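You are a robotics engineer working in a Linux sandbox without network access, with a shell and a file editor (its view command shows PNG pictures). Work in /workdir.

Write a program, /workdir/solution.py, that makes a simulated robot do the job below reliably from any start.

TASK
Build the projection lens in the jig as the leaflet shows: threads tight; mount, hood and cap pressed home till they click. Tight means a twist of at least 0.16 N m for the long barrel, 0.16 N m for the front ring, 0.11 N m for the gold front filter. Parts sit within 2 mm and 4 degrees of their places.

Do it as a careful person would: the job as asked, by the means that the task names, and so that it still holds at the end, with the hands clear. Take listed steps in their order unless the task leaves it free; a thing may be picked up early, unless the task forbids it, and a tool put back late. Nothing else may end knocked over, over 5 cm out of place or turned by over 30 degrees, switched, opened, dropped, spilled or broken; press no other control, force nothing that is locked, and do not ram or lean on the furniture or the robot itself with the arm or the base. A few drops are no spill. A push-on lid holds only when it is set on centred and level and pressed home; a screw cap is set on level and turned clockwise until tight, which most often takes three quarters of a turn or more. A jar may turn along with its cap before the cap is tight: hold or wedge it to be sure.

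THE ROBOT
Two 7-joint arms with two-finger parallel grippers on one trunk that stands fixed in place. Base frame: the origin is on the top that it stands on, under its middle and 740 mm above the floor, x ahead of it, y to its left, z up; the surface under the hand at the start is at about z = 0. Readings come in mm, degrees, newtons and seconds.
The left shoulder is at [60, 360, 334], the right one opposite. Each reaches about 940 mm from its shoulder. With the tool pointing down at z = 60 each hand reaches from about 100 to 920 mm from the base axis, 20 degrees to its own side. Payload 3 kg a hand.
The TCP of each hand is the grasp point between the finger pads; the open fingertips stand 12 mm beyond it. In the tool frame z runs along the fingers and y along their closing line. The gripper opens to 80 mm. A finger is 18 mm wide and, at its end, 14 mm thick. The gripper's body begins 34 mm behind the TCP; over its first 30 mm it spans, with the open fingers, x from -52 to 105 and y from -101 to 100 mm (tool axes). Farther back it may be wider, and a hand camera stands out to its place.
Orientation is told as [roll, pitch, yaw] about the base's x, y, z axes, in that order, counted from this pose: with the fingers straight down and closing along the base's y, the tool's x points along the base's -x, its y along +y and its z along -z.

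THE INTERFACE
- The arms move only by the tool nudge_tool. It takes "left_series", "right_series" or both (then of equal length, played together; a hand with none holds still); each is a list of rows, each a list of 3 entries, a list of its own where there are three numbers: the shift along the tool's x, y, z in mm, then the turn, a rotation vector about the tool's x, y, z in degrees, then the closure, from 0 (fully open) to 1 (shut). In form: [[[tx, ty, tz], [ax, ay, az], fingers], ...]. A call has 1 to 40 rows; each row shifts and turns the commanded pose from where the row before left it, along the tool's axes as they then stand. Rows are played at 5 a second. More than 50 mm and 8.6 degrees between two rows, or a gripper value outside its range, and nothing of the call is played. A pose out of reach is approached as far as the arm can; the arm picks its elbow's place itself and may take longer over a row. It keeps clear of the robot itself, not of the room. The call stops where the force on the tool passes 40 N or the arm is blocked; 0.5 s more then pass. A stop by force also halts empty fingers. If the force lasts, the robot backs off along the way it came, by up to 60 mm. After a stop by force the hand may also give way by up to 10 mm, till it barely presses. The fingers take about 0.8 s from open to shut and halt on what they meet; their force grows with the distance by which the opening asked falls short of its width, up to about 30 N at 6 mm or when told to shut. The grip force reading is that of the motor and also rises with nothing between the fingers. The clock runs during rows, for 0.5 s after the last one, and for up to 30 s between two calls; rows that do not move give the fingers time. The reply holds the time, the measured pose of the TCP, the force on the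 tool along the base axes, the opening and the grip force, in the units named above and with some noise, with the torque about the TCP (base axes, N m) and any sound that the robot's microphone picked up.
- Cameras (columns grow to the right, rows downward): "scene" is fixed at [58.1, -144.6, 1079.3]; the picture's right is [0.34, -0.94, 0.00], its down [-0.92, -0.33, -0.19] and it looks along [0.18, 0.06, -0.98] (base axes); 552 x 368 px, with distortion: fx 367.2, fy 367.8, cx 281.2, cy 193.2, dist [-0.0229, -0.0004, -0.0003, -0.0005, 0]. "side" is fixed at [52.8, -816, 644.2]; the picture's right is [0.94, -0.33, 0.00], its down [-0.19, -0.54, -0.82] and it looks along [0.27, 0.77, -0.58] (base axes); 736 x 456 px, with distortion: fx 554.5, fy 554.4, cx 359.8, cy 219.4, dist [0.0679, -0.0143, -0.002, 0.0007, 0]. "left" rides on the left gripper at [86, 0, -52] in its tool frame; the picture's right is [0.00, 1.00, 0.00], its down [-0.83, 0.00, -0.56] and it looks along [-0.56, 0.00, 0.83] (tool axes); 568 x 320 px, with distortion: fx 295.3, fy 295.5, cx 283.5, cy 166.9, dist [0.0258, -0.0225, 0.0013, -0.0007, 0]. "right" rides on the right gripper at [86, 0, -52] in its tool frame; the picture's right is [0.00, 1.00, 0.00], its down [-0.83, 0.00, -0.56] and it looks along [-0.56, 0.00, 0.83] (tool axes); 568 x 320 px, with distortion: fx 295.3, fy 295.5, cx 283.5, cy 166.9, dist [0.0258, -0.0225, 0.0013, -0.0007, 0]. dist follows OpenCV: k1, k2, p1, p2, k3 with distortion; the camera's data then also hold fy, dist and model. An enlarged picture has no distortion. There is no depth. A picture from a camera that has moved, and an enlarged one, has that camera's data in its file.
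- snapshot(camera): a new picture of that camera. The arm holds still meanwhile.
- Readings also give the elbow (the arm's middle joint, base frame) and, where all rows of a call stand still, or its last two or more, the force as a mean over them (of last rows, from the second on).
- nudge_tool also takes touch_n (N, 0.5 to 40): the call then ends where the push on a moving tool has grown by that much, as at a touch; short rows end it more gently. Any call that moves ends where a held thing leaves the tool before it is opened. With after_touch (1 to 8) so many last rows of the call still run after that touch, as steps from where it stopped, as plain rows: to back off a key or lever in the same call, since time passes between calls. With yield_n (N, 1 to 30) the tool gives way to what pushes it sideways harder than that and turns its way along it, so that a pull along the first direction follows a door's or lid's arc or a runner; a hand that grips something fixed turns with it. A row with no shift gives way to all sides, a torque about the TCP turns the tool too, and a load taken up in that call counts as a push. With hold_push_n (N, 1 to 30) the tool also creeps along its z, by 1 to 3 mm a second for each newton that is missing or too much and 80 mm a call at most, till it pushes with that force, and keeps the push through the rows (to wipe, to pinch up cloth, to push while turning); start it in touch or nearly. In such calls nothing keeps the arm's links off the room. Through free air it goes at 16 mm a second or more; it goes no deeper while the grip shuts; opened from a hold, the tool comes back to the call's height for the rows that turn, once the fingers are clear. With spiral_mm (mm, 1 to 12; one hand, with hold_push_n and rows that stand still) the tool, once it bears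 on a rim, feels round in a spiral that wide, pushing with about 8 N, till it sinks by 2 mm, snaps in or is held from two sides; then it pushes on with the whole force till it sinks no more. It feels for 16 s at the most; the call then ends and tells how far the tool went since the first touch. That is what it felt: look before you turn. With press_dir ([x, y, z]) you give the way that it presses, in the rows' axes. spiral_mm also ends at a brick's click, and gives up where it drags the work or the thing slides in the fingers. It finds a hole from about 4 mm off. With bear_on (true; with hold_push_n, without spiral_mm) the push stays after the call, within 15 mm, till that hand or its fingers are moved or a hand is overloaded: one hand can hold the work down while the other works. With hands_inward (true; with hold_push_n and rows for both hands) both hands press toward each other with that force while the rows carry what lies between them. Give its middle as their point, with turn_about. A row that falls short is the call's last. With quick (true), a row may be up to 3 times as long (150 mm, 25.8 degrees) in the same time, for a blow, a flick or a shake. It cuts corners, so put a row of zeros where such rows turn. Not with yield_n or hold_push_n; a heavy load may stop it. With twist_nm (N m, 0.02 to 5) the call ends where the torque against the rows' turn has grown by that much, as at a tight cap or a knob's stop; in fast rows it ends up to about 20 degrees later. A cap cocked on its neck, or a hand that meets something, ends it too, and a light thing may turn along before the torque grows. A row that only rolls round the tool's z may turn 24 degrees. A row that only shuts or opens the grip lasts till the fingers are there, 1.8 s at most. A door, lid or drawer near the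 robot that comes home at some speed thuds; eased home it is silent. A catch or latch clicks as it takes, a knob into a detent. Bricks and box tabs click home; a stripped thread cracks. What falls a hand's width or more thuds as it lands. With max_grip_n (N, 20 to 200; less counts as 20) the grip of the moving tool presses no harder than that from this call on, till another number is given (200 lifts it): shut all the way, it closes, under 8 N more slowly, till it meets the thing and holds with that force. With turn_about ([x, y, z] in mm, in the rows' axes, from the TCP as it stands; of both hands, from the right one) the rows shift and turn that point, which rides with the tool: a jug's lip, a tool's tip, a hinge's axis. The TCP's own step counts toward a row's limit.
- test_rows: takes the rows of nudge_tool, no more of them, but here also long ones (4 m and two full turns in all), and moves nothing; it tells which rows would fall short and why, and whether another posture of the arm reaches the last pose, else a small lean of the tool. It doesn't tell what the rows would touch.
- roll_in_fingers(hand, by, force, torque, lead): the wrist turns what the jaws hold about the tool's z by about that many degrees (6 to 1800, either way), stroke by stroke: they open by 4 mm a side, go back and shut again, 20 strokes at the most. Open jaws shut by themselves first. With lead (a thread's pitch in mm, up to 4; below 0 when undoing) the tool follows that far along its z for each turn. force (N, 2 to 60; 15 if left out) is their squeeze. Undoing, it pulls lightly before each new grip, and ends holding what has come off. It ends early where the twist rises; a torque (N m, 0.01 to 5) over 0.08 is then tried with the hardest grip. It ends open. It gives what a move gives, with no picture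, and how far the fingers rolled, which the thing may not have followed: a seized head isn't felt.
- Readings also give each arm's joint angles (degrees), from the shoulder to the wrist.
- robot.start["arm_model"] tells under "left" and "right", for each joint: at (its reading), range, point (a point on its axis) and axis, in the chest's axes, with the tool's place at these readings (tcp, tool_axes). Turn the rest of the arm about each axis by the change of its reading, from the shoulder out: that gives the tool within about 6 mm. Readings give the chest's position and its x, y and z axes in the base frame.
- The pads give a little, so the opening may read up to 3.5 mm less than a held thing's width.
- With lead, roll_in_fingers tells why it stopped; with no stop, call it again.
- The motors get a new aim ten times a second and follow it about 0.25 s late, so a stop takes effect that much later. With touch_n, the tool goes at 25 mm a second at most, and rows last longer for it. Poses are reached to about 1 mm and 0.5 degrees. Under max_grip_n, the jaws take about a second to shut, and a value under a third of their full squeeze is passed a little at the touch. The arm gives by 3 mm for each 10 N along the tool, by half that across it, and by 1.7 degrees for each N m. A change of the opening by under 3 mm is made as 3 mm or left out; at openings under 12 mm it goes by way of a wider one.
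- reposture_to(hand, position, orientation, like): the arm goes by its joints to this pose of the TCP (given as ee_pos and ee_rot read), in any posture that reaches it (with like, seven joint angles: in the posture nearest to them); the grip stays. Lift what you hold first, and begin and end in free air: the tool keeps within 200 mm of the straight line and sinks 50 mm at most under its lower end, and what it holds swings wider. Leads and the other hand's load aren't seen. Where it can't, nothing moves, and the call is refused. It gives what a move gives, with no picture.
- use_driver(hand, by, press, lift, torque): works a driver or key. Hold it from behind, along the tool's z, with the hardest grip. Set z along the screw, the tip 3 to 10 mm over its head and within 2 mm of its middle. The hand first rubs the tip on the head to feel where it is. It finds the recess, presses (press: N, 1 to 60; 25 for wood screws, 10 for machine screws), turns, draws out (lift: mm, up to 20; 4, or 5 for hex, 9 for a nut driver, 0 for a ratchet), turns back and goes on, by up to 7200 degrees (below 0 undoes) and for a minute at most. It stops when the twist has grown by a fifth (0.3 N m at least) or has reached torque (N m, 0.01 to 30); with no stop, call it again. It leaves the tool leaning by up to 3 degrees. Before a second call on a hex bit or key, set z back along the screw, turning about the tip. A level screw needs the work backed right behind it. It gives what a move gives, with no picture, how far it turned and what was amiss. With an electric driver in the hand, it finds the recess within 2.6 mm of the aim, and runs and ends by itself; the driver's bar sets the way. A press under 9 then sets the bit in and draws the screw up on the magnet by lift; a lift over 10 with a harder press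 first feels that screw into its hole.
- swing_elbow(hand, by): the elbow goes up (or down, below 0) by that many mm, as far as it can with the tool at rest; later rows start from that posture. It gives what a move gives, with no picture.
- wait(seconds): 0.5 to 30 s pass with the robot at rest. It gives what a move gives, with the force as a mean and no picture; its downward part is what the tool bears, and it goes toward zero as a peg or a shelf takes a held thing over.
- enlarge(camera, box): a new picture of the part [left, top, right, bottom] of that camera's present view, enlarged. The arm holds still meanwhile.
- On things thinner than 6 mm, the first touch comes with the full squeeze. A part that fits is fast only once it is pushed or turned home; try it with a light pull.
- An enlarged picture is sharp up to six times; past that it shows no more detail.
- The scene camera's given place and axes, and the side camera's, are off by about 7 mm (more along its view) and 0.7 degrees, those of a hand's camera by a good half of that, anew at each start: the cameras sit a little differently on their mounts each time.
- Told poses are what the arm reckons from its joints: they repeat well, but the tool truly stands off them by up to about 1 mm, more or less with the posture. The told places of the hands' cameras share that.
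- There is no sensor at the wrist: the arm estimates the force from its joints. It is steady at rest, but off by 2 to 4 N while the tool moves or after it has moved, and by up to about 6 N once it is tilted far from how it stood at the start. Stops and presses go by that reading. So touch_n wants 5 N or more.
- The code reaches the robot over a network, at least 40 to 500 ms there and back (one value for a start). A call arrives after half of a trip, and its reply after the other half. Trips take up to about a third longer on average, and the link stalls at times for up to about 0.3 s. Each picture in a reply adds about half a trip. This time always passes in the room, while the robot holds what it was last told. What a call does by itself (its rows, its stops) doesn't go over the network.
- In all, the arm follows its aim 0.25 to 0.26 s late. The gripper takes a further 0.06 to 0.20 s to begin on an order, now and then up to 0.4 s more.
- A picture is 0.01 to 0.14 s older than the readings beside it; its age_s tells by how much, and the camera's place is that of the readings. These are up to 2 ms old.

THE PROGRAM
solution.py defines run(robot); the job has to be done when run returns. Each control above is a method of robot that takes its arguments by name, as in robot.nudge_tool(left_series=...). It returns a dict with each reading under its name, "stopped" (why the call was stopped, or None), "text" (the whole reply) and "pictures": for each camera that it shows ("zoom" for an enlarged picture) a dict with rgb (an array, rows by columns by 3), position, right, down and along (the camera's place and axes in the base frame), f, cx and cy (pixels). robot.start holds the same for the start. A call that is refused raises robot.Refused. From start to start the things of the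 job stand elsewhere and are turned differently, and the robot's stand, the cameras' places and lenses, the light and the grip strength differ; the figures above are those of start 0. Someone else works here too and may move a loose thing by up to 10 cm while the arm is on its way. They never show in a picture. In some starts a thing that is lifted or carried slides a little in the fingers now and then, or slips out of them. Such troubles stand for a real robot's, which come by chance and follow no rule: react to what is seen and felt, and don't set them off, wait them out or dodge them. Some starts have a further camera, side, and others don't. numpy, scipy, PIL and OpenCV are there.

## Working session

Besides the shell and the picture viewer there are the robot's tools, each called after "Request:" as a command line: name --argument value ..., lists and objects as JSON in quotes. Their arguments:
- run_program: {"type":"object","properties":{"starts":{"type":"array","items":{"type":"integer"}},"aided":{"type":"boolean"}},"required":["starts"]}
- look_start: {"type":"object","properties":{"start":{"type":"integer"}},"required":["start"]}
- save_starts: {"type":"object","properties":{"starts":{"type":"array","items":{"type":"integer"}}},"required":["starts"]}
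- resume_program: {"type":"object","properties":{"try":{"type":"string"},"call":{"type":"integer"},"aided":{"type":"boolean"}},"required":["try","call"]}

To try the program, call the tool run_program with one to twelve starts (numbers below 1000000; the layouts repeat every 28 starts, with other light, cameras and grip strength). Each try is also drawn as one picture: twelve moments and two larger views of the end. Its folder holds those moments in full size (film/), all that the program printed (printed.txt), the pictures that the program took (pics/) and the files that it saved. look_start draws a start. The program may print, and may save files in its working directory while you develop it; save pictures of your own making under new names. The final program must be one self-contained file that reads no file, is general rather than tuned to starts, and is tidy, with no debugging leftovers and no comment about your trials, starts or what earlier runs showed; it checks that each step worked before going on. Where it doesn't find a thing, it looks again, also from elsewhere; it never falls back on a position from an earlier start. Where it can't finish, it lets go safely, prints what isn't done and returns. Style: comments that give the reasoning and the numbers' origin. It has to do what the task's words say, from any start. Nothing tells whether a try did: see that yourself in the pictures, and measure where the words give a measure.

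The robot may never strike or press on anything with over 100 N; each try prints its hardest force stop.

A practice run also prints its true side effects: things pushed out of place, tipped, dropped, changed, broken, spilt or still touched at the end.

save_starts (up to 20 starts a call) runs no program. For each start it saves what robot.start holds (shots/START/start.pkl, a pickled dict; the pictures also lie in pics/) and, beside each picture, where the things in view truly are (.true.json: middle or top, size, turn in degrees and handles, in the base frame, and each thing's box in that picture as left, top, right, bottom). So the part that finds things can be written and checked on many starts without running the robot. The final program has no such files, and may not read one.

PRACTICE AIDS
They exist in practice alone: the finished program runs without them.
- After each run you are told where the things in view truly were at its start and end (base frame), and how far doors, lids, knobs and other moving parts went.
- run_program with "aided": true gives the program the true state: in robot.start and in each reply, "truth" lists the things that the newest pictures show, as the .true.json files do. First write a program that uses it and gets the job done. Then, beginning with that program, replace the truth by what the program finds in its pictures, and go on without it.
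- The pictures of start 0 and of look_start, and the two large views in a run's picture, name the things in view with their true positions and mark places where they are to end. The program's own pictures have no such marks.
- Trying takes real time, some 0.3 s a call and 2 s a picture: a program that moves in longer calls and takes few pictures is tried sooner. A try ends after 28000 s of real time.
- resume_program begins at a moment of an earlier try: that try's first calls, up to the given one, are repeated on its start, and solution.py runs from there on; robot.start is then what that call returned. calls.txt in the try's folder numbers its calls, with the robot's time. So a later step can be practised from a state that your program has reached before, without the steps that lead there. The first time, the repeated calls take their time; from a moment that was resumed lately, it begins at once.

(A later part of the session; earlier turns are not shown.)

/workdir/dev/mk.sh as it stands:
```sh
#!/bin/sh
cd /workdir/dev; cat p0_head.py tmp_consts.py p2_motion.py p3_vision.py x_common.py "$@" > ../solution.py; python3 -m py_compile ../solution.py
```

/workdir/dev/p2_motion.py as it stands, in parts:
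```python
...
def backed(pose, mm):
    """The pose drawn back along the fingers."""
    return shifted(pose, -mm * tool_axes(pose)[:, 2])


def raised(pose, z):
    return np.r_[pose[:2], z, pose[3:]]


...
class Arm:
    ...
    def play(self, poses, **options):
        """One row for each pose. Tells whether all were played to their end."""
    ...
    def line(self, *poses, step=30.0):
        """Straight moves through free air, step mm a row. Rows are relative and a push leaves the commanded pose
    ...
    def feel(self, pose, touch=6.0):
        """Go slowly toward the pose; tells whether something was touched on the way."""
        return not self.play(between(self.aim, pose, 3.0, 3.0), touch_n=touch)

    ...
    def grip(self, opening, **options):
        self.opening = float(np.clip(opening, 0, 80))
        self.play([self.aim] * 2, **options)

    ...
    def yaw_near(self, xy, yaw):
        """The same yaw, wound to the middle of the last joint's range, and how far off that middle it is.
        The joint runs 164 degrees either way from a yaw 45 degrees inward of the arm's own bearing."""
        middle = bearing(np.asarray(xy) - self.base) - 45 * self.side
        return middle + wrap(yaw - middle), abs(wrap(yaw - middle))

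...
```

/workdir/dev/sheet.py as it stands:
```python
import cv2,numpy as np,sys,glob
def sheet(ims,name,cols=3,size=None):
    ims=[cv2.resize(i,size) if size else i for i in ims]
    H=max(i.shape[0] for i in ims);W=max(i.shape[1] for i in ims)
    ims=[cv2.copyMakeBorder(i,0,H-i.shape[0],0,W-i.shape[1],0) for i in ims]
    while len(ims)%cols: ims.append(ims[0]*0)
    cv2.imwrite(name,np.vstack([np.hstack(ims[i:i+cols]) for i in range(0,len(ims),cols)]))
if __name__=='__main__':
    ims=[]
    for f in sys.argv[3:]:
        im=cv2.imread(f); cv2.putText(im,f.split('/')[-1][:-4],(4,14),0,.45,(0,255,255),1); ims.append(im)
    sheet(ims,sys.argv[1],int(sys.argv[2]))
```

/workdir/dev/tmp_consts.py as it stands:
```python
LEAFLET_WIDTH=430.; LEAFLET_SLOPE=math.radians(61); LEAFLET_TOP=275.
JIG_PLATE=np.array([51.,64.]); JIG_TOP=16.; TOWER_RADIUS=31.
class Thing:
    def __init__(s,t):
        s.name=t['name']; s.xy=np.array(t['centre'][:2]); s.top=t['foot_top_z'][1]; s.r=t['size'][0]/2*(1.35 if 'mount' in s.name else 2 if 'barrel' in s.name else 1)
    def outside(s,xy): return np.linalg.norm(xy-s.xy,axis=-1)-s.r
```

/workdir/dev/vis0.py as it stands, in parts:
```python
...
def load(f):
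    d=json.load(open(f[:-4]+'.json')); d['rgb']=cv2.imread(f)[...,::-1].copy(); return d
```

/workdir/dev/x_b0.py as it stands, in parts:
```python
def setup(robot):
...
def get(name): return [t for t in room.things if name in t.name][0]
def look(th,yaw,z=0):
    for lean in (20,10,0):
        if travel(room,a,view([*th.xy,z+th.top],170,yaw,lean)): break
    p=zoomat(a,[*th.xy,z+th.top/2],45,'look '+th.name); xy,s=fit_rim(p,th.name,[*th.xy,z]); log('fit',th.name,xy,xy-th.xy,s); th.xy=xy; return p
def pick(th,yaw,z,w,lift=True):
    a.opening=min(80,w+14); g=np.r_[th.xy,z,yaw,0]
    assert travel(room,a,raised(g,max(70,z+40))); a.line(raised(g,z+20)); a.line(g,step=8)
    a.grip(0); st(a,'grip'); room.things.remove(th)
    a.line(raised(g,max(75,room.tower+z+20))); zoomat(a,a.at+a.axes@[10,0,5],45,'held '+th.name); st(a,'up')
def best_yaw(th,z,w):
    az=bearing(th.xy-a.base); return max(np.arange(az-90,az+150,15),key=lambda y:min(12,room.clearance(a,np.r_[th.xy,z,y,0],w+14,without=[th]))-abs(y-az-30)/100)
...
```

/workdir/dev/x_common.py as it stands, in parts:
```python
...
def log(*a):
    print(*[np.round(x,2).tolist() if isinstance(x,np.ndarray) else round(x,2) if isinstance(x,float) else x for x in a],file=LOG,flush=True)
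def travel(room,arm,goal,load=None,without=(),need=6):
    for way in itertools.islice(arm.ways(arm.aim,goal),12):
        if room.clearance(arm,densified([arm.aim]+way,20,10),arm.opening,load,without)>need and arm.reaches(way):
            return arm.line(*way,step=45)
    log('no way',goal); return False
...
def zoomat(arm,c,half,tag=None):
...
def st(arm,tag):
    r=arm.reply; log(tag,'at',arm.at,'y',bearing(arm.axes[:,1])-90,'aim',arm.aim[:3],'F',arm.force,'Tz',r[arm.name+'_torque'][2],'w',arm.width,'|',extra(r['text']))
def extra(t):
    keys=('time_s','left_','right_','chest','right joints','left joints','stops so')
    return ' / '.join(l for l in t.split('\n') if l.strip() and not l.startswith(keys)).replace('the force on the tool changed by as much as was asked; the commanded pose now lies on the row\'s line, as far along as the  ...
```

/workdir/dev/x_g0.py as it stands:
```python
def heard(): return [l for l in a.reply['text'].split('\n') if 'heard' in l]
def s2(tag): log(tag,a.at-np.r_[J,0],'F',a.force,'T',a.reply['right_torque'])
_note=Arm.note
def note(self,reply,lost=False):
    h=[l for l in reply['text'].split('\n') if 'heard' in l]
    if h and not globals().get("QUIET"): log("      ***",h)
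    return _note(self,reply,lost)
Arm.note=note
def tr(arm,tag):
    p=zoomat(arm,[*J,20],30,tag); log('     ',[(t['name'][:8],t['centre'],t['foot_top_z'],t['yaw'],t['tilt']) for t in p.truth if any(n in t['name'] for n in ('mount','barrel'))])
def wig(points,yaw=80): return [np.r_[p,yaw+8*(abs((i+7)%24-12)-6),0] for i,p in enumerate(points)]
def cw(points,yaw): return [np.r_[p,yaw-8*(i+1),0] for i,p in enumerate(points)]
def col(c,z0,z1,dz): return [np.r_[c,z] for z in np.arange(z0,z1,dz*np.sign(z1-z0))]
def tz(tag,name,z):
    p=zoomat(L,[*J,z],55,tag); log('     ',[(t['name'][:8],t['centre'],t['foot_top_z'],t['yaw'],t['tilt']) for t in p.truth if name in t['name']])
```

```bash
cd /workdir; tail -22 runs/033*/calls.txt | tr '\n' ';'
cat > dev/x_h.py <<'EOF'
def ty(tag,z):
    p=zoomat(L,[*J,z],90,tag); return [(t['name'][:6],t['foot_top_z'],t['yaw']) for t in p.truth if any(n in t['name'] for n in('barrel','front','hood','cap','mount')) and abs(t['centre'][0]-390)<9]
def roll(name,z,torque,n=8,by=180,force=4):
    for i in range(n):
        r=a.note(a.robot.roll_in_fingers(hand='right',by=by,force=force,torque=torque,lead=1.),lost=True); a.opening=a.width; log('roll',torque,a.at-np.r_[J,0],extra(r['text']),ty('rolled',80))
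        if r['stopped']: break
def unwind():
    a.opening=75; a.grip(75); a.line(raised(a.aim,180)); a.aim[3]=a.yaw_near(a.aim[:2],a.aim[3])[0]; log('yaw',a.aim[3],a.reply['right_joint angles'][6])
    a.line(np.r_[J,180,60,0])
def run(robot):
    setup(robot); a.opening=70
    for n in ('mount','gold lens','spacer','red lens','stop','green','spacer','blue','barrel','aperture ring','orange','focus','front ring'): room.things.remove(get(n))
    room.tower=120; K=J+[.7,.3]
    unwind()
    th=get('filter'); g=np.r_[th.xy+[-2,.5],15,0,30]; assert travel(room,a,backed(g,60)); a.line(g,step=10); a.grip(0); st(a,'lean grip'); room.things.remove(th)
    a.line(raised(g,90)); g=np.r_[480,-480,15,0,30]; a.line(raised(g,90)); a.line(raised(g,22)); a.feel(raised(g,10)); a.grip(70); a.line(backed(a.aim,60)); th.xy=g[:2].copy(); room.things.append(th)
    for name,z,w,top,tq in (('filter',15,52,116,.12),):
        th=get(name); yaw=best_yaw(th,z,w); look(th,yaw); pick(th,yaw,z,w); assert a.width>w-4
        g=np.r_[K,top+z+10,200,0]; assert travel(room,a,raised(g,g[2]+20)); a.line(g); tz('hover '+name,name,125)
        ok=a.play(cw(col(K,g[2]-1,g[2]-20,1.),200),touch_n=5); st(a,'down '+name); tz('low '+name,name,120)
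        a.grip(w+8); roll(name,120,tq)
    for tq in (.15,.2,.25,.3,.4,.5,.6,.8,1.2): roll(name,120,tq,1,60,15)
EOF
dev/mk.sh x_b0.py x_g0.py x_h.py
```

```text
460 815.4 s test_rows;461 815.6 s test_rows;462 815.8 s test_rows;463 816.0 s test_rows;464 816.2 s test_rows;465 816.4 s test_rows;466 816.6 s test_rows;467 816.8 s test_rows;468 817.0 s test_rows;469 817.2 s test_rows;470 817.4 s test_rows;471 817.6 s test_rows;472 817.8 s test_rows;473 818.0 s enlarge;474 818.2 s test_rows;475 818.4 s test_rows;476 818.6 s test_rows;477 818.8 s test_rows;478 819.0 s test_rows;479 819.2 s test_rows;480 819.4 s test_rows;481 819.6 s test_rows;
```

```bash
cd /workdir; grep -n "roll_in" runs/033*/calls.txt | tail -1
```

```text
445:445 810.6 s roll_in_fingers
```

Request:
resume_program --try "033_start33" --call 446 --aided true

```text
start 33: the program ran to its end; ended at 1081 s after 56 calls; force stops 0; side effects: none; picture: runs/034_start33/film.png
truly, at the start (base frame, mm): gold lens cell middle [229.0, -87.0, 8.0], turned -90.0 degrees; spacer ring middle [562.0, 160.0, 7.0], turned 148.0 degrees; red lens cell middle [430.0, 59.0, 8.0], turned 163.0 degrees; aperture stop middle [375.0, -4.0, 7.0], turned 90.0 degrees; green lens cell middle [523.0, 35.0, 8.0], turned 75.0 degrees; spacer ring middle [349.0, 310.0, 7.0], turned -61.0 degrees; blue lens cell middle [191.0, -150.0, 8.0], turned -160.0 degrees; aperture ring middle [520.0, -321.0, 8.0], turned 0.0 degrees; orange trim ring middle [269.0, -203.0, 6.0], turned -150.0 degrees; ribbed focus ring middle [503.0, -149.0, 22.0], turned -88.0 degrees; square lens mount middle [314.0, 176.0, 10.0], turned -9.0 degrees; long barrel middle [550.0, -536.0, 25.0], turned -131.0 degrees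; front ring middle [451.0, -503.0, 10.0], turned -92.0 degrees; gold front filter middle [285.0, -371.0, 7.0], turned -166.0 degrees; lens hood middle [432.0, -339.0, 14.0], turned 39.0 degrees; white lens cap middle [328.0, -467.0, 8.0], turned -133.0 degrees
truly, at the end (base frame, mm): blue lens cell middle [390.0, -119.0, 101.0], turned -171.0 degrees; aperture ring middle [390.0, -120.0, 36.0], turned 23.0 degrees; orange trim ring middle [390.0, -120.0, 50.0], turned -175.0 degrees; ribbed focus ring middle [390.0, -120.0, 77.0], turned -11.0 degrees; square lens mount middle [390.0, -120.0, 21.0], turned -1.0 degrees; long barrel middle [390.0, -120.0, 66.0], turned -59.0 degrees; front ring middle [390.0, -120.0, 110.0], turned 88.0 degrees; gold front filter middle [390.0, -120.0, 124.0], turned -50.0 degrees; lens hood middle [432.0, -339.0, 14.0], turned 39.0 degrees; white lens cap middle [328.0, -467.0, 8.0], turned -133.0 degrees; lens leaflet middle [667.0, -108.0, 133.0], turned -90.0 degrees
```

```bash
cd /workdir; cut -c1-330 runs/034*/log.txt; tail -3 runs/034*/printed.txt
```

```text
yaw -48.0 71.8
lean grip at [282.9, -370.2, 14.8] y -0.15 aim [282.97, -370.27, 14.97] F [2.8, 0.8, -1.1] Tz 0.08 w 50.5 | 
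fit gold front filter [480.67, -479.83] [0.67, 0.17] 0.84
grip at [480.9, -479.8, 14.9] y 14.0 aim [480.78, -479.85, 14.97] F [0.5, 2.5, -0.6] Tz 0.09 w 50.9 | 
up at [479.6, -479.5, 154.9] y 14.0 aim [480.31, -479.72, 154.97] F [0.0, 0.4, -0.3] Tz 0.05 w 50.9 | 
      [('gold fro', [389.0, -120.0, 133.0], [126.0, 140.0], 19.0, 0)]
down filter at [389.6, -119.2, 133.2] y -220.4 aim [389.6, -119.2, 133.2] F [1.5, 1.6, -0.2] Tz 0.24 w 50.9 | stopped in row 9 (right hand): TOUCH
      [('gold fro', [390.0, -119.0, 125.0], [118.0, 133.0], -41.0, 0)]
roll 0.12 [0.5, 0.3, 132.8] fingers rolled: 180.0 / strokes: 2 [('square', [11.0, 31.0], -1.0), ('long b', [18.0, 114.0], -57.0), ('front ', [100.0, 121.0], 98.0), ('gold f', [118.0, 132.0], 139.0)]
roll 0.12 [-0.1, 0.1, 132.9] fingers rolled: 180.0 / strokes: 3 [('square', [11.0, 31.0], -1.0), ('long b', [18.0, 114.0], -57.0), ('front ', [100.0, 121.0], 98.0), ('gold f', [118.0, 132.0], -41.0)]
roll 0.12 [-0.6, 0.1, 133.1] fingers rolled: 180.0 / strokes: 5 [('square', [11.0, 31.0], -1.0), ('long b', [18.0, 114.0], -57.0), ('front ', [100.0, 121.0], 98.0), ('gold f', [117.0, 131.0], 109.0)]
roll 0.12 [0.4, 0.1, 132.9] fingers rolled: 86.0 / strokes: 3 / stopped: the twist at the wrist rose to the torque asked for [('square', [11.0, 31.0], 1.0), ('long b', [18.0, 114.0], -56.0), ('front ', [100.0, 121.0], 100.0), ('gold f', [117.0, 131.0], -21.0)]
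roll 0.15 [0.6, 0.1, 133.0] fingers rolled: 2.0 / strokes: 2 / stopped: the twist at the wrist rose to the torque asked for [('square', [11.0, 31.0], 1.0), ('long b', [18.0, 114.0], -55.0), ('front ', [100.0, 121.0], 100.0), ('gold f', [117.0, 131.0], -31.0)]
roll 0.2 [0.7, 0.2, 133.0] fingers rolled: 2.0 / strokes: 2 / stopped: the twist at the wrist rose to the torque asked for [('square', [11.0, 31.0], 1.0), ('long b', [18.0, 114.0], -57.0), ('front ', [100.0, 121.0], 95.0), ('gold f', [117.0, 131.0], -42.0)]
roll 0.25 [0.7, 0.2, 133.0] fingers rolled: 2.0 / strokes: 2 / stopped: the twist at the wrist rose to the torque asked for [('square', [11.0, 31.0], 1.0), ('long b', [18.0, 114.0], -57.0), ('front ', [100.0, 121.0], 90.0), ('gold f', [117.0, 131.0], -47.0)]
roll 0.3 [0.7, 0.3, 133.0] fingers rolled: 8.0 / strokes: 2 / stopped: the twist at the wrist rose to the torque asked for [('square', [11.0, 31.0], 1.0), ('long b', [18.0, 114.0], -57.0), ('front ', [100.0, 121.0], 90.0), ('gold f', [117.0, 131.0], -48.0)]
roll 0.4 [1.5, 0.6, 132.8] fingers rolled: 2.0 / strokes: 2 / stopped: the twist at the wrist rose to the torque asked for [('square', [11.0, 31.0], 1.0), ('long b', [18.0, 114.0], -57.0), ('front ', [100.0, 121.0], 90.0), ('gold f', [117.0, 131.0], -47.0)]
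roll 0.5 [1.5, 0.3, 132.8] fingers rolled: 16.0 / strokes: 2 / stopped: the twist at the wrist rose to the torque asked for [('square', [11.0, 31.0], 1.0), ('long b', [18.0, 114.0], -57.0), ('front ', [100.0, 121.0], 90.0), ('gold f', [117.0, 131.0], -48.0)]
roll 0.6 [1.2, 0.4, 132.8] fingers rolled: 60.0 / strokes: 4 [('square', [11.0, 31.0], -1.0), ('long b', [18.0, 114.0], -59.0), ('front ', [100.0, 121.0], 88.0), ('gold f', [117.0, 131.0], -50.0)]
roll 0.8 [1.2, 0.3, 132.7] fingers rolled: 60.0 / strokes: 1 [('square', [11.0, 31.0], -1.0), ('long b', [18.0, 114.0], -59.0), ('front ', [100.0, 121.0], 88.0), ('gold f', [117.0, 131.0], -50.0)]
roll 1.2 [1.1, 0.1, 132.8] fingers rolled: 60.0 / strokes: 1 [('square', [11.0, 31.0], -1.0), ('long b', [18.0, 114.0], -59.0), ('front ', [100.0, 121.0], 88.0), ('gold f', [117.0, 131.0], -50.0)]
```

```bash
cd /workdir; tail -1 runs/034*/calls.txt
cat > dev/x_h.py <<'EOF'
def ty(tag,z):
    p=zoomat(L,[*J,z],90,tag); return [(t['name'][:6],t['foot_top_z'],t['centre'][:2],t['tilt']) for t in p.truth if any(n in t['name'] for n in('hood','cap','mount')) and abs(t['centre'][0]-390)<9]
def run(robot):
    setup(robot); a.opening=75; a.grip(75); a.line(raised(a.aim,190)); log(a.aim,a.reply['right_joint angles'][6])
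    a.aim[3]=a.yaw_near(a.aim[:2],a.aim[3])[0]; a.line(np.r_[J,190,60,0])
    for n in ('mount','gold lens','spacer','red lens','stop','green','spacer','blue','barrel','aperture ring','orange','focus','front ring','filter'): room.things.remove(get(n))
    room.tower=131; K=J+[.7,.3]; u=(J-a.base)/np.linalg.norm(J-a.base)
    for name,z,w,top in (('hood',22,59,131),('cap',14,58,153)):
        th=get(name); yaw=best_yaw(th,z,w); look(th,yaw); pick(th,yaw,z,w); assert a.width>w-5
        g=np.r_[K,top+z+6,60,0]; assert travel(room,a,raised(g,g[2]+20)); a.line(g); log(ty('hover '+name,80))
        a.feel(raised(g,g[2]-30),5); st(a,'touch'); log(ty('touch '+name,80)); z0=a.at[2]
        for d in np.arange(1.5,18,1.5):
            a.play([np.r_[K-u*.1*d,z0-d,60,0]]*2); log(d,a.at-np.r_[J,0],a.force,heard())
            if heard() or a.force[2]>30: break
        log(ty('pressed '+name,80)); a.play([np.r_[K,a.at[2],60,0]]*2); a.grip(75); a.line(raised(a.aim,220)); log(ty('free '+name,80)); room.tower=160
EOF
dev/mk.sh x_b0.py x_g0.py x_h.py
```

```text
502 1081.3 s enlarge
```

Request:
resume_program --try "034_start33" --call 502 --aided true

```text
start 33: the program ran to its end; ended at 1155 s after 61 calls; force stops 0; side effects: none; picture: runs/035_start33/film.png
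truly, at the start (base frame, mm): gold lens cell middle [229.0, -87.0, 8.0], turned -90.0 degrees; spacer ring middle [562.0, 160.0, 7.0], turned 148.0 degrees; red lens cell middle [430.0, 59.0, 8.0], turned 163.0 degrees; aperture stop middle [375.0, -4.0, 7.0], turned 90.0 degrees; green lens cell middle [523.0, 35.0, 8.0], turned 75.0 degrees; spacer ring middle [349.0, 310.0, 7.0], turned -61.0 degrees; blue lens cell middle [191.0, -150.0, 8.0], turned -160.0 degrees; aperture ring middle [520.0, -321.0, 8.0], turned 0.0 degrees; orange trim ring middle [269.0, -203.0, 6.0], turned -150.0 degrees; ribbed focus ring middle [503.0, -149.0, 22.0], turned -88.0 degrees; square lens mount middle [314.0, 176.0, 10.0], turned -9.0 degrees; long barrel middle [550.0, -536.0, 25.0], turned -131.0 degrees; front ring middle [451.0, -503.0, 10.0], turned -92.0 degrees; gold front filter middle [285.0, -371.0, 7.0], turned -166.0 degrees; lens hood middle [432.0, -339.0, 14.0], turned 39.0 degrees; white lens cap middle [328.0, -467.0, 8.0], turned -133.0 degrees
truly, at the end (base frame, mm): blue lens cell middle [390.0, -119.0, 99.0], turned -170.0 degrees; aperture ring middle [390.0, -120.0, 35.0], turned 24.0 degrees; orange trim ring middle [390.0, -120.0, 49.0], turned -174.0 degrees; ribbed focus ring middle [390.0, -119.0, 76.0], turned -11.0 degrees; square lens mount middle [390.0, -120.0, 20.0], turned 0.0 degrees; long barrel middle [390.0, -120.0, 65.0], turned -58.0 degrees; front ring middle [390.0, -120.0, 109.0], turned 89.0 degrees; gold front filter middle [390.0, -120.0, 123.0], turned -49.0 degrees; lens hood middle [390.0, -120.0, 134.0], turned 68.0 degrees; white lens cap middle [390.0, -119.0, 151.0], turned -80.0 degrees; lens leaflet middle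 [667.0, -108.0, 133.0], turned -90.0 degrees
```

```bash
cd /workdir; cut -c1-250 runs/035*/log.txt; tail -3 runs/035*/printed.txt
```

```text
[388.7, -120.1, 189.6, -52.6, -0.2] 84.0
fit lens hood [430.0, -338.75] [-2.0, 0.25] 0.79
grip at [429.9, -338.2, 22.2] y 33.2 aim [430.0, -338.57, 22.07] F [0.5, 0.3, -0.4] Tz 0.12 w 58.9 | 
up at [429.5, -338.2, 173.4] y 33.2 aim [429.83, -338.57, 173.13] F [0.7, 0.5, 0.5] Tz 0.08 w 58.9 | 
[('square', [11.0, 31.0], [390.0, -120.0], 0), ('lens h', [137.0, 165.0], [390.0, -119.0], 0)]
touch at [389.6, -119.2, 151.4] y 59.9 aim [389.6, -119.2, 151.4] F [0.7, 2.1, -0.4] Tz 0.15 w 58.9 | stopped in row 4 (right hand): TOUCH
[('square', [11.0, 31.0], [390.0, -120.0], 0), ('lens h', [129.0, 158.0], [390.0, -119.0], 1)]
1.5 [0.3, 0.2, 150.2] [1.2, 1.9, 0.3] []
3.0 [0.3, 0.1, 149.2] [-0.7, 3.1, 1.2] []
4.5 [0.3, -0.1, 147.2] [0.2, 0.9, 0.3] []
6.0 [0.5, 0.0, 145.8] [-0.2, 0.5, -0.6] []
7.5 [0.6, -0.1, 144.5] [0.6, 2.4, 1.1] []
9.0 [0.2, 0.1, 144.2] [0.8, 2.0, 4.4] []
10.5 [0.2, 0.4, 144.0] [1.8, 2.3, 6.4] []
12.0 [0.2, 0.5, 143.8] [1.3, 1.1, 11.1] []
13.5 [0.3, 0.4, 142.8] [0.4, -1.1, 12.0] []
15.0 [0.7, 0.5, 142.6] [-0.9, -1.8, 17.3] []
16.5 [0.5, 0.5, 142.6] [0.1, -1.8, 19.2] []
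[('square', [10.0, 30.0], [390.0, -120.0], 0), ('lens h', [120.0, 149.0], [390.0, -119.0], 1)]
[('square', [10.0, 30.0], [390.0, -120.0], 0), ('lens h', [121.0, 149.0], [390.0, -120.0], 0)]
fit white lens cap [326.84, -466.84] [-1.16, 0.16] 0.69
grip at [326.9, -467.5, 14.7] y 8.0 aim [326.87, -467.22, 14.3] F [0.8, 1.1, 1.2] Tz 0.04 w 56.8 | 
up at [327.0, -467.8, 193.4] y 8.1 aim [326.89, -467.16, 193.8] F [-0.4, 2.4, -0.3] Tz -0.14 w 56.8 | 
[('square', [10.0, 30.0], [390.0, -120.0], 0), ('lens h', [121.0, 149.0], [390.0, -120.0], 0), ('white ', [158.0, 173.0], [391.0, -118.0], 0)]
touch at [389.5, -119.4, 161.9] y 60.1 aim [389.5, -119.4, 161.9] F [0.6, 1.6, 1.7] Tz 0.01 w 56.8 | stopped in row 6 (right hand): TOUCH
[('square', [10.0, 30.0], [390.0, -120.0], 0), ('lens h', [120.0, 150.0], [390.0, -119.0], 1), ('white ', [147.0, 162.0], [391.0, -118.0], 0)]
1.5 [0.7, -0.3, 161.4] [0.7, 0.3, 4.2] []
3.0 [0.9, -0.1, 161.3] [-1.3, -0.2, 9.6] []
4.5 [0.8, -0.4, 161.1] [-0.6, 1.4, 11.7] []
6.0 [0.9, -0.2, 161.0] [-0.8, -1.0, 14.4] []
      *** ['heard: snap']
7.5 [0.5, -0.3, 159.7] [-3.4, -3.3, 19.1] ['heard: snap']
[('square', [10.0, 30.0], [390.0, -120.0], 0), ('lens h', [119.0, 148.0], [390.0, -119.0], 1), ('white ', [145.0, 161.0], [390.0, -118.0], 0)]
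[('square', [10.0, 30.0], [390.0, -120.0], 0), ('lens h', [120.0, 148.0], [390.0, -120.0], 0), ('white ', [143.0, 158.0], [390.0, -119.0], 0)]
```

```bash
cd /workdir; tail -1 runs/035*/calls.txt
cat > dev/x_h.py <<'EOF'
def ty(tag,z):
    p=zoomat(L,[*J,z],90,tag); return [(t['name'][:6],t['foot_top_z'],t['centre'][:2],t['tilt']) for t in p.truth if any(n in t['name'] for n in('hood','cap','mount')) and abs(t['centre'][0]-390)<9]
def press(K,u,limit=33):
    z0=a.at[2]
    for d in np.arange(1.5,18,1.5):
        a.play([np.r_[K-u*.1*d,z0-d,60,0]]*2); log(d,a.at-np.r_[J,0],a.force,heard())
        if a.force[2]>limit: break
    log(ty('pressed',80))
def run(robot):
    setup(robot); K=J+[.7,.3]; u=(J-a.base)/np.linalg.norm(J-a.base)
    a.opening=0; a.grip(0); a.line(np.r_[K,180,60,0]); a.feel(np.r_[K,160,60,0],5); st(a,'touch'); press(K,u)
    a.line(np.r_[K,190,60,0],step=8); log(heard(),ty('off',80))
    for z in (156,143):
        a.grip(75); a.line(np.r_[K,z,60,0],step=8); a.grip(0); st(a,'grip'); a.line(np.r_[K,z+8,60,0],step=2); log(heard(),a.force,ty('lift',80))
        a.feel(np.r_[K,z-3,60,0],5); st(a,'touch'); press(K,u,24); a.play([np.r_[K,a.at[2],60,0]]*2)
    a.grip(75); a.line(np.r_[K,220,60,0]); log(heard(),ty('free',80))
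QUIET=1
EOF
dev/mk.sh x_b0.py x_g0.py x_h.py
```

```text
563 1155.0 s enlarge
```

Request:
resume_program --try "035_start33" --call 563 --aided true

```text
start 33: the program ran to its end; ended at 1209 s after 48 calls; force stops 0; side effects: none; picture: runs/036_start33/film.png
truly, at the start (base frame, mm): gold lens cell middle [229.0, -87.0, 8.0], turned -90.0 degrees; spacer ring middle [562.0, 160.0, 7.0], turned 148.0 degrees; red lens cell middle [430.0, 59.0, 8.0], turned 163.0 degrees; aperture stop middle [375.0, -4.0, 7.0], turned 90.0 degrees; green lens cell middle [523.0, 35.0, 8.0], turned 75.0 degrees; spacer ring middle [349.0, 310.0, 7.0], turned -61.0 degrees; blue lens cell middle [191.0, -150.0, 8.0], turned -160.0 degrees; aperture ring middle [520.0, -321.0, 8.0], turned 0.0 degrees; orange trim ring middle [269.0, -203.0, 6.0], turned -150.0 degrees; ribbed focus ring middle [503.0, -149.0, 22.0], turned -88.0 degrees; square lens mount middle [314.0, 176.0, 10.0], turned -9.0 degrees; long barrel middle [550.0, -536.0, 25.0], turned -131.0 degrees; front ring middle [451.0, -503.0, 10.0], turned -92.0 degrees; gold front filter middle [285.0, -371.0, 7.0], turned -166.0 degrees; lens hood middle [432.0, -339.0, 14.0], turned 39.0 degrees; white lens cap middle [328.0, -467.0, 8.0], turned -133.0 degrees
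truly, at the end (base frame, mm): aperture ring middle [390.0, -120.0, 35.0], turned 24.0 degrees; orange trim ring middle [390.0, -120.0, 49.0], turned -174.0 degrees; ribbed focus ring middle [389.0, -120.0, 76.0], turned -10.0 degrees; square lens mount middle [390.0, -120.0, 20.0], turned 0.0 degrees; long barrel middle [390.0, -120.0, 65.0], turned -58.0 degrees; front ring middle [390.0, -120.0, 109.0], turned 89.0 degrees; gold front filter middle [390.0, -120.0, 123.0], turned -49.0 degrees; lens hood middle [390.0, -120.0, 134.0], turned 68.0 degrees; white lens cap middle [390.0, -120.0, 149.0], turned -82.0 degrees; lens leaflet middle [667.0, -108.0, 133.0], turned -90.0 degrees
```

```bash
cd /workdir; cut -c1-250 runs/036*/log.txt; tail -3 runs/036*/printed.txt
```

```text
touch at [389.4, -118.8, 170.3] y 60.0 aim [389.4, -118.8, 170.3] F [0.9, -0.1, 3.1] Tz 0.11 w 0.0 | stopped in row 5 (right hand): TOUCH
1.5 [0.8, -0.3, 170.1] [-0.4, 1.2, 5.0] []
3.0 [0.6, -0.3, 170.1] [0.3, 1.4, 7.1] []
4.5 [0.6, -0.2, 170.0] [0.0, 1.1, 9.8] []
6.0 [1.0, 0.0, 169.8] [-1.1, 1.3, 16.0] []
7.5 [0.9, 0.3, 168.9] [-3.1, 0.4, 16.9] ['heard: snap']
9.0 [1.0, 0.3, 168.8] [-3.6, -0.5, 23.0] []
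10.5 [1.1, 0.2, 168.8] [-4.8, 1.1, 25.7] []
12.0 [0.9, 0.1, 168.8] [-2.7, 1.3, 31.2] []
13.5 [1.0, 0.2, 168.7] [-3.0, 0.6, 35.0] []
[('square', [10.0, 30.0], [390.0, -120.0], 0), ('lens h', [119.0, 148.0], [390.0, -120.0], 0), ('white ', [142.0, 157.0], [390.0, -120.0], 0)]
[] [('square', [10.0, 30.0], [390.0, -120.0], 0), ('lens h', [120.0, 148.0], [390.0, -120.0], 0), ('white ', [142.0, 157.0], [390.0, -120.0], 0)]
grip at [389.1, -119.2, 155.8] y 60.0 aim [388.75, -118.85, 155.9] F [0.3, 0.6, 1.1] Tz -0.08 w 57.7 | 
[] [-1.3, 2.0, -6.2] [('square', [18.0, 38.0], [390.0, -120.0], 0), ('lens h', [127.0, 156.0], [390.0, -120.0], 0), ('white ', [150.0, 165.0], [390.0, -120.0], 0)]
touch at [389.5, -119.4, 157.2] y 60.0 aim [389.5, -119.4, 157.2] F [1.5, 2.3, -6.4] Tz 0.16 w 57.7 | stopped in row 4 (right hand): TOUCH
1.5 [0.3, 0.1, 157.1] [1.8, 2.4, 0.7] []
3.0 [0.5, 0.2, 157.0] [1.2, 1.8, 4.3] []
4.5 [0.8, 0.5, 156.9] [1.5, 1.9, 7.5] []
6.0 [0.6, 0.7, 156.7] [0.6, 2.1, 12.5] []
7.5 [1.0, 0.3, 155.7] [1.0, 0.5, 11.3] ['heard: snap']
9.0 [1.3, 0.3, 155.6] [-1.2, 0.9, 16.9] []
10.5 [1.2, 0.2, 155.5] [0.7, 1.4, 19.5] []
12.0 [1.4, 0.3, 155.2] [-1.6, -0.1, 26.0] []
[('square', [10.0, 30.0], [390.0, -120.0], 0), ('lens h', [120.0, 148.0], [390.0, -120.0], 0), ('white ', [142.0, 157.0], [390.0, -120.0], 0)]
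grip at [389.0, -118.7, 142.9] y 59.9 aim [389.1, -118.2, 142.6] F [3.2, 2.1, 1.1] Tz 0.05 w 58.1 | heard: pop
[] [0.1, 1.3, -5.6] [('square', [16.0, 37.0], [388.0, -121.0], 0), ('lens h', [126.0, 154.0], [388.0, -121.0], 0), ('white ', [148.0, 163.0], [388.0, -121.0], 0)]
touch at [390.0, -118.2, 144.0] y 60.0 aim [390.0, -118.2, 144.0] F [-1.8, 1.1, 1.0] Tz 0.32 w 58.1 | stopped in row 4 (right hand): TOUCH
1.5 [0.2, 0.1, 143.8] [0.6, 3.1, 4.1] []
3.0 [0.3, 0.2, 143.7] [0.5, 2.3, 7.3] []
4.5 [0.5, 0.3, 143.5] [0.7, 2.8, 10.1] []
6.0 [1.5, 0.5, 142.6] [3.7, 6.5, 15.4] []
7.5 [1.5, 0.5, 142.6] [2.4, 6.2, 18.9] []
9.0 [1.4, 0.5, 142.6] [3.5, 6.3, 24.7] []
[('square', [10.0, 30.0], [390.0, -120.0], 0), ('lens h', [119.0, 148.0], [390.0, -120.0], 0), ('white ', [142.0, 157.0], [390.0, -120.0], 0)]
[] [('square', [10.0, 30.0], [390.0, -120.0], 0), ('lens h', [120.0, 148.0], [390.0, -120.0], 0), ('white ', [142.0, 157.0], [390.0, -120.0], 0)]
```

```bash
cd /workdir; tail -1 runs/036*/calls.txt
cat > dev/x_h.py <<'EOF'
def run(robot):
    setup(robot); K=J+[.7,.3]; u=(J-a.base)/np.linalg.norm(J-a.base)
    a.opening=75; a.line(np.r_[K,156,60,0],step=8); a.grip(0); st(a,'grip')
    for rep in range(3):
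        zs=[158,161,159,157,155,153,151,149,148,148,152,156,160,163,163,160,157,155,153,151,149,148,148,151,155]
        a.play([np.r_[K-u*.1*max(0,157-z),z,60,0] for z in zs]); log(heard(),list(a.reply.keys()) if rep==0 else '')
    a.grip(75); a.line(np.r_[K,220,60,0]); log(heard())
    log(a.reply['text'])
QUIET=1
EOF
dev/mk.sh x_b0.py x_g0.py x_h.py; python3 - <<'EOF'
import json,glob,numpy as np
for s in range(28):
    f=glob.glob(f'/workdir/shots/{s}/pics/*scene.true.json')[0]
    T=json.load(open(f)); T=T if isinstance(T,list) else T.get('things',T)
    b=[t for t in T if 'barrel' in t['name']]
    l=[t for t in T if 'leaflet' in t['name']]
    if b:
        c=np.array(b[0]['centre'][:2]); base=np.array([60,360*np.sign(c[1])]); d=c-base
        print(s,c,'r',int(np.hypot(*d)),'axis-az',int((b[0]['yaw']-np.degrees(np.arctan2(d[1],d[0]))+180)%360-180),'leaf y',l[0]['centre'][1] if l else None,len(T),end=' | ')
    else: print(s,'hidden',len(T),end=' | ')
EOF
```

```text
611 1209.2 s enlarge
0 [129. -74.] r 294 axis-az -40 leaf y None 16 | 1 [ 503. -316.] r 445 axis-az -84 leaf y None 16 | 2 [ 224. -256.] r 194 axis-az -82 leaf y None 16 | 3 [ 552. -369.] r 492 axis-az -130 leaf y None 16 | 4 [ 623. -316.] r 564 axis-az 179 leaf y None 16 | 5 [ 550. -536.] r 520 axis-az -111 leaf y None 16 | 6 [ 458. -359.] r 398 axis-az -153 leaf y None 16 | 7 [ 553. -420.] r 496 axis-az 98 leaf y None 16 | 8 [ 397. -360.] r 337 axis-az 103 leaf y None 16 | 9 [ 443. -240.] r 401 axis-az 46 leaf y None 16 | 10 [ 411. -505.] r 379 axis-az -56 leaf y None 16 | 11 [ 456. -373.] r 396 axis-az -93 leaf y None 16 | 12 [ 514. -563.] r 497 axis-az 12 leaf y None 16 | 13 [ 350. -290.] r 298 axis-az 56 leaf y None 16 | 14 [ 304. -324.] r 246 axis-az 115 leaf y None 16 | 15 [ 454. -380.] r 394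 axis-az 165 leaf y None 16 | 16 [ 480. -335.] r 420 axis-az 65 leaf y None 16 | 17 [ 446. -440.] r 394 axis-az -82 leaf y None 16 | 18 [ 410. -443.] r 359 axis-az 88 leaf y None 16 | 19 [ 324. -396.] r 266 axis-az 74 leaf y None 16 | 20 [ 519. -395.] r 460 axis-az 70 leaf y None 16 | 21 [ 436. -259.] r 389 axis-az 34 leaf y None 16 | 22 [ 491. -378.] r 431 axis-az 179 leaf y None 16 | 23 [ 468. -278.] r 416 axis-az -4 leaf y None 16 | 24 [ 445. -230.] r 406 axis-az -122 leaf y None 16 | 25 [ 448. -156.] r 438 axis-az -33 leaf y None 16 | 26 [ 474. -419.] r 418 axis-az 3 leaf y None 16 | 27 [ 494. -265.] r 444 axis-az -93 leaf y None 16 | 
```

Request:
resume_program --try "036_start33" --call 611 --aided true

```text
start 33: the program ran to its end; ended at 1233 s after 7 calls; force stops 0; side effects: none; picture: runs/037_start33/film.png
truly, at the start (base frame, mm): gold lens cell middle [229.0, -87.0, 8.0], turned -90.0 degrees; spacer ring middle [562.0, 160.0, 7.0], turned 148.0 degrees; red lens cell middle [430.0, 59.0, 8.0], turned 163.0 degrees; aperture stop middle [375.0, -4.0, 7.0], turned 90.0 degrees; green lens cell middle [523.0, 35.0, 8.0], turned 75.0 degrees; spacer ring middle [349.0, 310.0, 7.0], turned -61.0 degrees; blue lens cell middle [191.0, -150.0, 8.0], turned -160.0 degrees; aperture ring middle [520.0, -321.0, 8.0], turned 0.0 degrees; orange trim ring middle [269.0, -203.0, 6.0], turned -150.0 degrees; ribbed focus ring middle [503.0, -149.0, 22.0], turned -88.0 degrees; square lens mount middle [314.0, 176.0, 10.0], turned -9.0 degrees; long barrel middle [550.0, -536.0, 25.0], turned -131.0 degrees; front ring middle [451.0, -503.0, 10.0], turned -92.0 degrees; gold front filter middle [285.0, -371.0, 7.0], turned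 -166.0 degrees; lens hood middle [432.0, -339.0, 14.0], turned 39.0 degrees; white lens cap middle [328.0, -467.0, 8.0], turned -133.0 degrees
truly, at the end (base frame, mm): aperture ring middle [390.0, -120.0, 35.0], turned 25.0 degrees; orange trim ring middle [390.0, -120.0, 49.0], turned -173.0 degrees; ribbed focus ring middle [390.0, -119.0, 76.0], turned -10.0 degrees; square lens mount middle [390.0, -120.0, 20.0], turned 0.0 degrees; long barrel middle [390.0, -120.0, 65.0], turned -58.0 degrees; front ring middle [390.0, -120.0, 109.0], turned 89.0 degrees; lens hood middle [390.0, -120.0, 134.0], turned 68.0 degrees; white lens cap middle [390.0, -120.0, 149.0], turned -81.0 degrees; lens leaflet middle [667.0, -108.0, 133.0], turned -90.0 degrees
```

```bash
cd /workdir; cut -c1-450 runs/037*/log.txt; tail -3 runs/037*/printed.txt; python3 - <<'EOF'
import pickle
S=pickle.load(open('/workdir/runs/010_start28/survey.pkl','rb'))
print(type(S),len(S)); s=S[0]; print(type(s), s.keys() if isinstance(s,dict) else [type(x) for x in s])
EOF
cat dev/t7.py 2>/dev/null || cat t7.py; ls; ls runs/010_start28/pics | head -20
```

```text
grip at [389.4, -119.1, 156.1] y 59.9 aim [389.4, -119.1, 156.0] F [0.4, 1.9, -1.0] Tz 0.01 w 57.6 | 
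['heard: snap'] ['stopped', 'text', 'time_s', 'left_ee_pos', 'left_ee_rot', 'left_ft_force', 'left_torque', 'left_grip_width', 'left_grasp_force', 'left_joint angles', 'left_elbow', 'right_ee_pos', 'right_ee_rot', 'right_ft_force', 'right_torque', 'right_grip_width', 'right_grasp_force', 'right_joint angles', 'right_elbow', "right joints allow a turn about the tool's z of", 'chest position', 'chest axes', 'heard', 'truth', 'pictures']
[] 
[] 
[]
time_s: 1233.1
left_ee_pos: [349.9, 96.0, 209.8]
left_ee_rot: [0.2, -44.9, -80.0]
left_ft_force: [-0.7, 1.1, -0.9]
left_torque: [-0.17, -0.07, -0.06]
left_grip_width: 80.0
left_grasp_force: 0.0
left_joint angles: [98.5, -41.1, -67.1, 173.2, 26.6, -6.9, -80.3]
left_elbow: [162.1, 530.2, 592.9]
right_ee_pos: [388.6, -119.5, 220.3]
right_ee_rot: [0.2, -0.4, 60.0]
right_ft_force: [-0.7, 1.2, -0.3]
right_torque: [0.0, 0.04, -0.02]
right_grip_width: 74.6
right_grasp_force: 0.0
right_joint angles: [-35.0, -42.3, 72.2, 149.1, 49.5, 58.0, -60.1]
right_elbow: [-54.0, -184.0, 584.9]
right joints allow a turn about the tool's z of: [140.0, -170.0]
chest position: [-0.0, -0.0, 334.2]
chest axes: [[1.0, 0.0, 0.0], [0.0, 1.0, 0.0], [0.0, 0.0, 1.0]]
<class 'tuple'> 2
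<class 'list'> [<class 'tuple'>, <class 'tuple'>, <class 'tuple'>, <class 'tuple'>, <class 'tuple'>, <class 'tuple'>, <class 'tuple'>, <class 'tuple'>]
import sys; sys.path.insert(0,'dev')
from vis0 import *
from sheet import sheet
def model(j,dim,C):
    a,dzp,px,py,b,dzc=dim
    Rz=Rot.from_euler('z',j[3],degrees=True).as_matrix(); c=Rz.T@(C-j[:3]); P=[];T=[];W=[];K=[]
    s=np.linspace(-.8,.8,14)
    for n in np.array([[1,0,0],[0,1,0],[-1,0,0],[0,-1,0.]]):
        t=np.cross([0,0,1],n); d=c@n
        P.append(n*a+np.outer(s*a,t)); T.append(np.tile(t,(14,1))); W+= [1*(d<a or (d-a)/c[2]>.3)]*14; K+=[0]*14
        e,o=(px,py) if n[0] else (py,px)
        P.append(n*e+np.outer(s*o,t)-[0,0,dzp]); T.append(np.tile(t,(14,1))); W+=[.5*(d<e)]*14; K+=[1]*14
        P.append(n*b+np.outer(s*b,t)-[0,0,dzc]); T.append(np.tile(t,(14,1))); W+=[.0*((b-d)/c[2]>.25)]*14; K+=[2]*14
    return np.vstack(P)@Rz.T+j[:3],np.vstack(T)@Rz.T,np.array(W),np.array(K)
def calib(pics,j0,verbose=True):
    dim=np.array([35.3,5,50,62.5,27.3,2]); E=[]; J=[]
    def meas(p,j,dim,reach):
        P,T,W,K=model(j,dim,p.C); u,n,t=p.normals(P,T); sg=np.sign(((p.px(j[:3])-u)*n).sum(1))*np.where(K==2,-1,1)
        w=np.where((K==1)[:,None],[1.2,0,-.6],[.5,.5,0])*sg[:,None]
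        u,n,g=p.edges(P,T,reach,w); return u,n,W*(g>1.5)
    for p in pics:
        j=np.array(j0,float)
        for reach in(30,15,8,4,2):
            u,n,w=meas(p,j,dim,reach)
            j=least_squares(lambda q:np.r_[w*((p.px(model(q,dim,p.C)[0])-u)*n).sum(1),(q[2]-14)*.1],j,loss='cauchy',f_scale=reach/4).x
        E.append((u,n,w))
    x=np.r_[np.zeros(6),j0,dim,np.zeros(3*len(pics))]
    for it in range(2):
      def res(x):
        o=[(x[10:16]-dim)*.1]
        for i,(p,(u,n,w)) in enumerate(zip(pics,E)):
            p.fix(x[:6]); j=x[6:10].copy(); dj=x[16+3*i:19+3*i]; j[:3]+=dj
            o.append(w*((p.px(model(j,x[10:16],p.C)[0])-u)*n).sum(1)); o.append(dj*.7)
        return np.concatenate(o)
      r=least_squares(res,x,loss='soft_l1',f_scale=.5); x=r.x; E=[]
      for i,p in enumerate(pics):
        p.fix(x[:6]); j=x[6:10].copy(); j[:3]+=x[16+3*i:19+3*i]; E.append(meas(p,j,x[10:16],2))
    print(np.round(x[:6],2),np.round(x[6:10],2),np.round(x[10:16],2),np.sqrt(np.mean(r.fun[r.fun!=0]**2)));print(np.round(x[16:].reshape(-1,3),2).T)
    return x[:6]
if __name__=='__main__':
    D=pickle.load(open('runs/006_start0/jig.pkl','rb'))
    for h in('right','left'): calib([Pic(d[1]) for d in D if d[0]==h],[390,-20,14,0])
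    D=pickle.load(open('runs/011_start33/geo.pkl','rb'))
    e=calib([Pic(d[2]) for d in D if d[0]=='jig'],[390,-122,14,0]); np.save('e33.npy',e)
__pycache__
dev
e33.npy
old
pics
runs
shots
solution.py
start0
t6.py
t7.py
t8.py
t9.py
000_left.json
000_left.png
000_right.json
000_right.png
000_scene.json
000_scene.png
000_side.json
000_side.png
007_zoom.json
007_zoom.png
009_zoom.json
009_zoom.png
012_zoom.json
012_zoom.png
014_zoom.json
014_zoom.png
018_zoom.json
018_zoom.png
020_zoom.json
020_zoom.png
```

```bash
cd /workdir; cat > dev/x_h.py <<'EOF'
def run(robot):
    setup(robot); K=J+[.7,.3]; u=(J-a.base)/np.linalg.norm(J-a.base)
    a.opening=75; a.line(np.r_[K,156,60,0],step=8); a.grip(0); st(a,'grip')
    down=[157,156,155,154,153,152,151,150,149,148,148,152,155]; up=[158,161,164,166,166,163,160]
    for name,zs in (('up',up),('down',down),('up',up),('down',down),('up+down',up+down),('up+down',up+down),('2x',up+down+up+down),('2x',up+down+up+down),('up',up[:4])):
        ok=a.play([np.r_[K-u*.1*max(0,157-z),z,60,0] for z in zs]); log(name,ok,repr(a.reply.get('heard')),a.at,a.force,a.reply['stopped'])
    a.line(np.r_[K,157,60,0]); a.grip(75); a.line(np.r_[K,220,60,0]); log(heard())
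QUIET=1
EOF
dev/mk.sh x_b0.py x_g0.py x_h.py
```

```text
(no output)
```

Request:
resume_program --try "036_start33" --call 611 --aided false

```text
start 33: the program ran to its end; ended at 1257 s after 14 calls; force stops 0; side effects: none; picture: runs/038_start33/film.png
truly, at the start (base frame, mm): gold lens cell middle [229.0, -87.0, 8.0], turned -90.0 degrees; spacer ring middle [562.0, 160.0, 7.0], turned 148.0 degrees; red lens cell middle [430.0, 59.0, 8.0], turned 163.0 degrees; aperture stop middle [375.0, -4.0, 7.0], turned 90.0 degrees; green lens cell middle [523.0, 35.0, 8.0], turned 75.0 degrees; spacer ring middle [349.0, 310.0, 7.0], turned -61.0 degrees; blue lens cell middle [191.0, -150.0, 8.0], turned -160.0 degrees; aperture ring middle [520.0, -321.0, 8.0], turned 0.0 degrees; orange trim ring middle [269.0, -203.0, 6.0], turned -150.0 degrees; ribbed focus ring middle [503.0, -149.0, 22.0], turned -88.0 degrees; square lens mount middle [314.0, 176.0, 10.0], turned -9.0 degrees; long barrel middle [550.0, -536.0, 25.0], turned -131.0 degrees; front ring middle [451.0, -503.0, 10.0], turned -92.0 degrees; gold front filter middle [285.0, -371.0, 7.0], turned -166.0 degrees; lens hood middle [432.0, -339.0, 14.0], turned 39.0 degrees; white lens cap middle [328.0, -467.0, 8.0], turned -133.0 degrees
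truly, at the end (base frame, mm): aperture ring middle [390.0, -121.0, 38.0], turned 26.0 degrees; orange trim ring middle [390.0, -120.0, 51.0], turned -172.0 degrees; ribbed focus ring middle [390.0, -116.0, 78.0], turned -9.0 degrees; square lens mount middle [390.0, -122.0, 23.0], turned 1.0 degrees; long barrel middle [390.0, -118.0, 67.0], turned -57.0 degrees; front ring middle [390.0, -114.0, 111.0], turned 90.0 degrees; lens hood middle [390.0, -111.0, 136.0], turned 69.0 degrees; white lens cap middle [390.0, -110.0, 151.0], turned -80.0 degrees; lens leaflet middle [667.0, -108.0, 133.0], turned -90.0 degrees
```

```bash
cd /workdir; cut -c1-250 runs/038*/log.txt; tail -3 runs/038*/printed.txt
```

```text
grip at [389.3, -119.3, 156.1] y 59.9 aim [389.4, -119.2, 156.5] F [-0.3, 2.8, 0.0] Tz 0.14 w 57.6 | 
up True None [389.0, -119.2, 157.4] [0.7, 2.9, -4.9] None
down True None [389.4, -118.9, 155.8] [0.5, 1.7, 5.2] None
up True None [389.3, -119.6, 159.3] [0.6, 1.7, -6.0] None
down True 'snap' [389.7, -118.8, 155.8] [1.7, 2.2, 0.4] None
up+down True None [389.8, -118.9, 155.8] [0.1, 2.5, 0.1] None
up+down True 'pop' [390.0, -119.5, 155.8] [-0.8, 4.3, 0.4] None
2x True None [390.6, -119.4, 155.5] [-3.2, 2.7, 2.5] None
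2x True None [391.9, -119.2, 158.4] [-3.2, 4.5, 6.2] None
up True None [391.4, -121.1, 165.2] [-0.1, 1.5, -5.7] None
[]
```

```bash
cd /workdir; cat dev/sheet.py; python3 - <<'EOF'
import pickle,json,glob,numpy as np,cv2
S=pickle.load(open('/workdir/runs/010_start28/survey.pkl','rb'))
print([type(x) for x in S[0][0]]); d=[x for x in S[0][0] if isinstance(x,dict)][0]; print({k:(v.shape if hasattr(v,'shape') else v) for k,v in d.items()})
zs=set()
for s in range(28):
    T=json.load(open(glob.glob(f'/workdir/shots/{s}/pics/*scene.true.json')[0])); T=T if isinstance(T,list) else T.get('things',T)
    zs|={t['foot_top_z'][0] for t in T}
print(zs)
ims=[]
for s,i in ((28,0),(28,6),(33,2),(33,7),(34,1),(34,5)):
    S=pickle.load(open(f'/workdir/runs/010_start{s}/survey.pkl','rb')); d=[x for x in S[0][i] if isinstance(x,dict)][0]; ims.append(cv2.resize(d['rgb'],(700,394),interpolation=cv2.INTER_AREA))
cv2.imwrite('/workdir/pics/a.png',np.vstack([np.hstack(ims[i:i+2]) for i in (0,2,4)])[...,::-1])
EOF
```

```text
import cv2,numpy as np,sys,glob
def sheet(ims,name,cols=3,size=None):
    ims=[cv2.resize(i,size) if size else i for i in ims]
    H=max(i.shape[0] for i in ims);W=max(i.shape[1] for i in ims)
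    ims=[cv2.copyMakeBorder(i,0,H-i.shape[0],0,W-i.shape[1],0) for i in ims]
    while len(ims)%cols: ims.append(ims[0]*0)
    cv2.imwrite(name,np.vstack([np.hstack(ims[i:i+cols]) for i in range(0,len(ims),cols)]))
if __name__=='__main__':
    ims=[]
    for f in sys.argv[3:]:
        im=cv2.imread(f); cv2.putText(im,f.split('/')[-1][:-4],(4,14),0,.45,(0,255,255),1); ims.append(im)
    sheet(ims,sys.argv[1],int(sys.argv[2]))
[<class 'str'>, <class 'dict'>]
{'position': (3,), 'right': (3,), 'down': (3,), 'along': (3,), 'f': 293.7, 'cx': 282.7, 'cy': 167.0, 'age_s': 0.027, 'rgb': (319, 568, 3)}
{0.0, -4.0}
```

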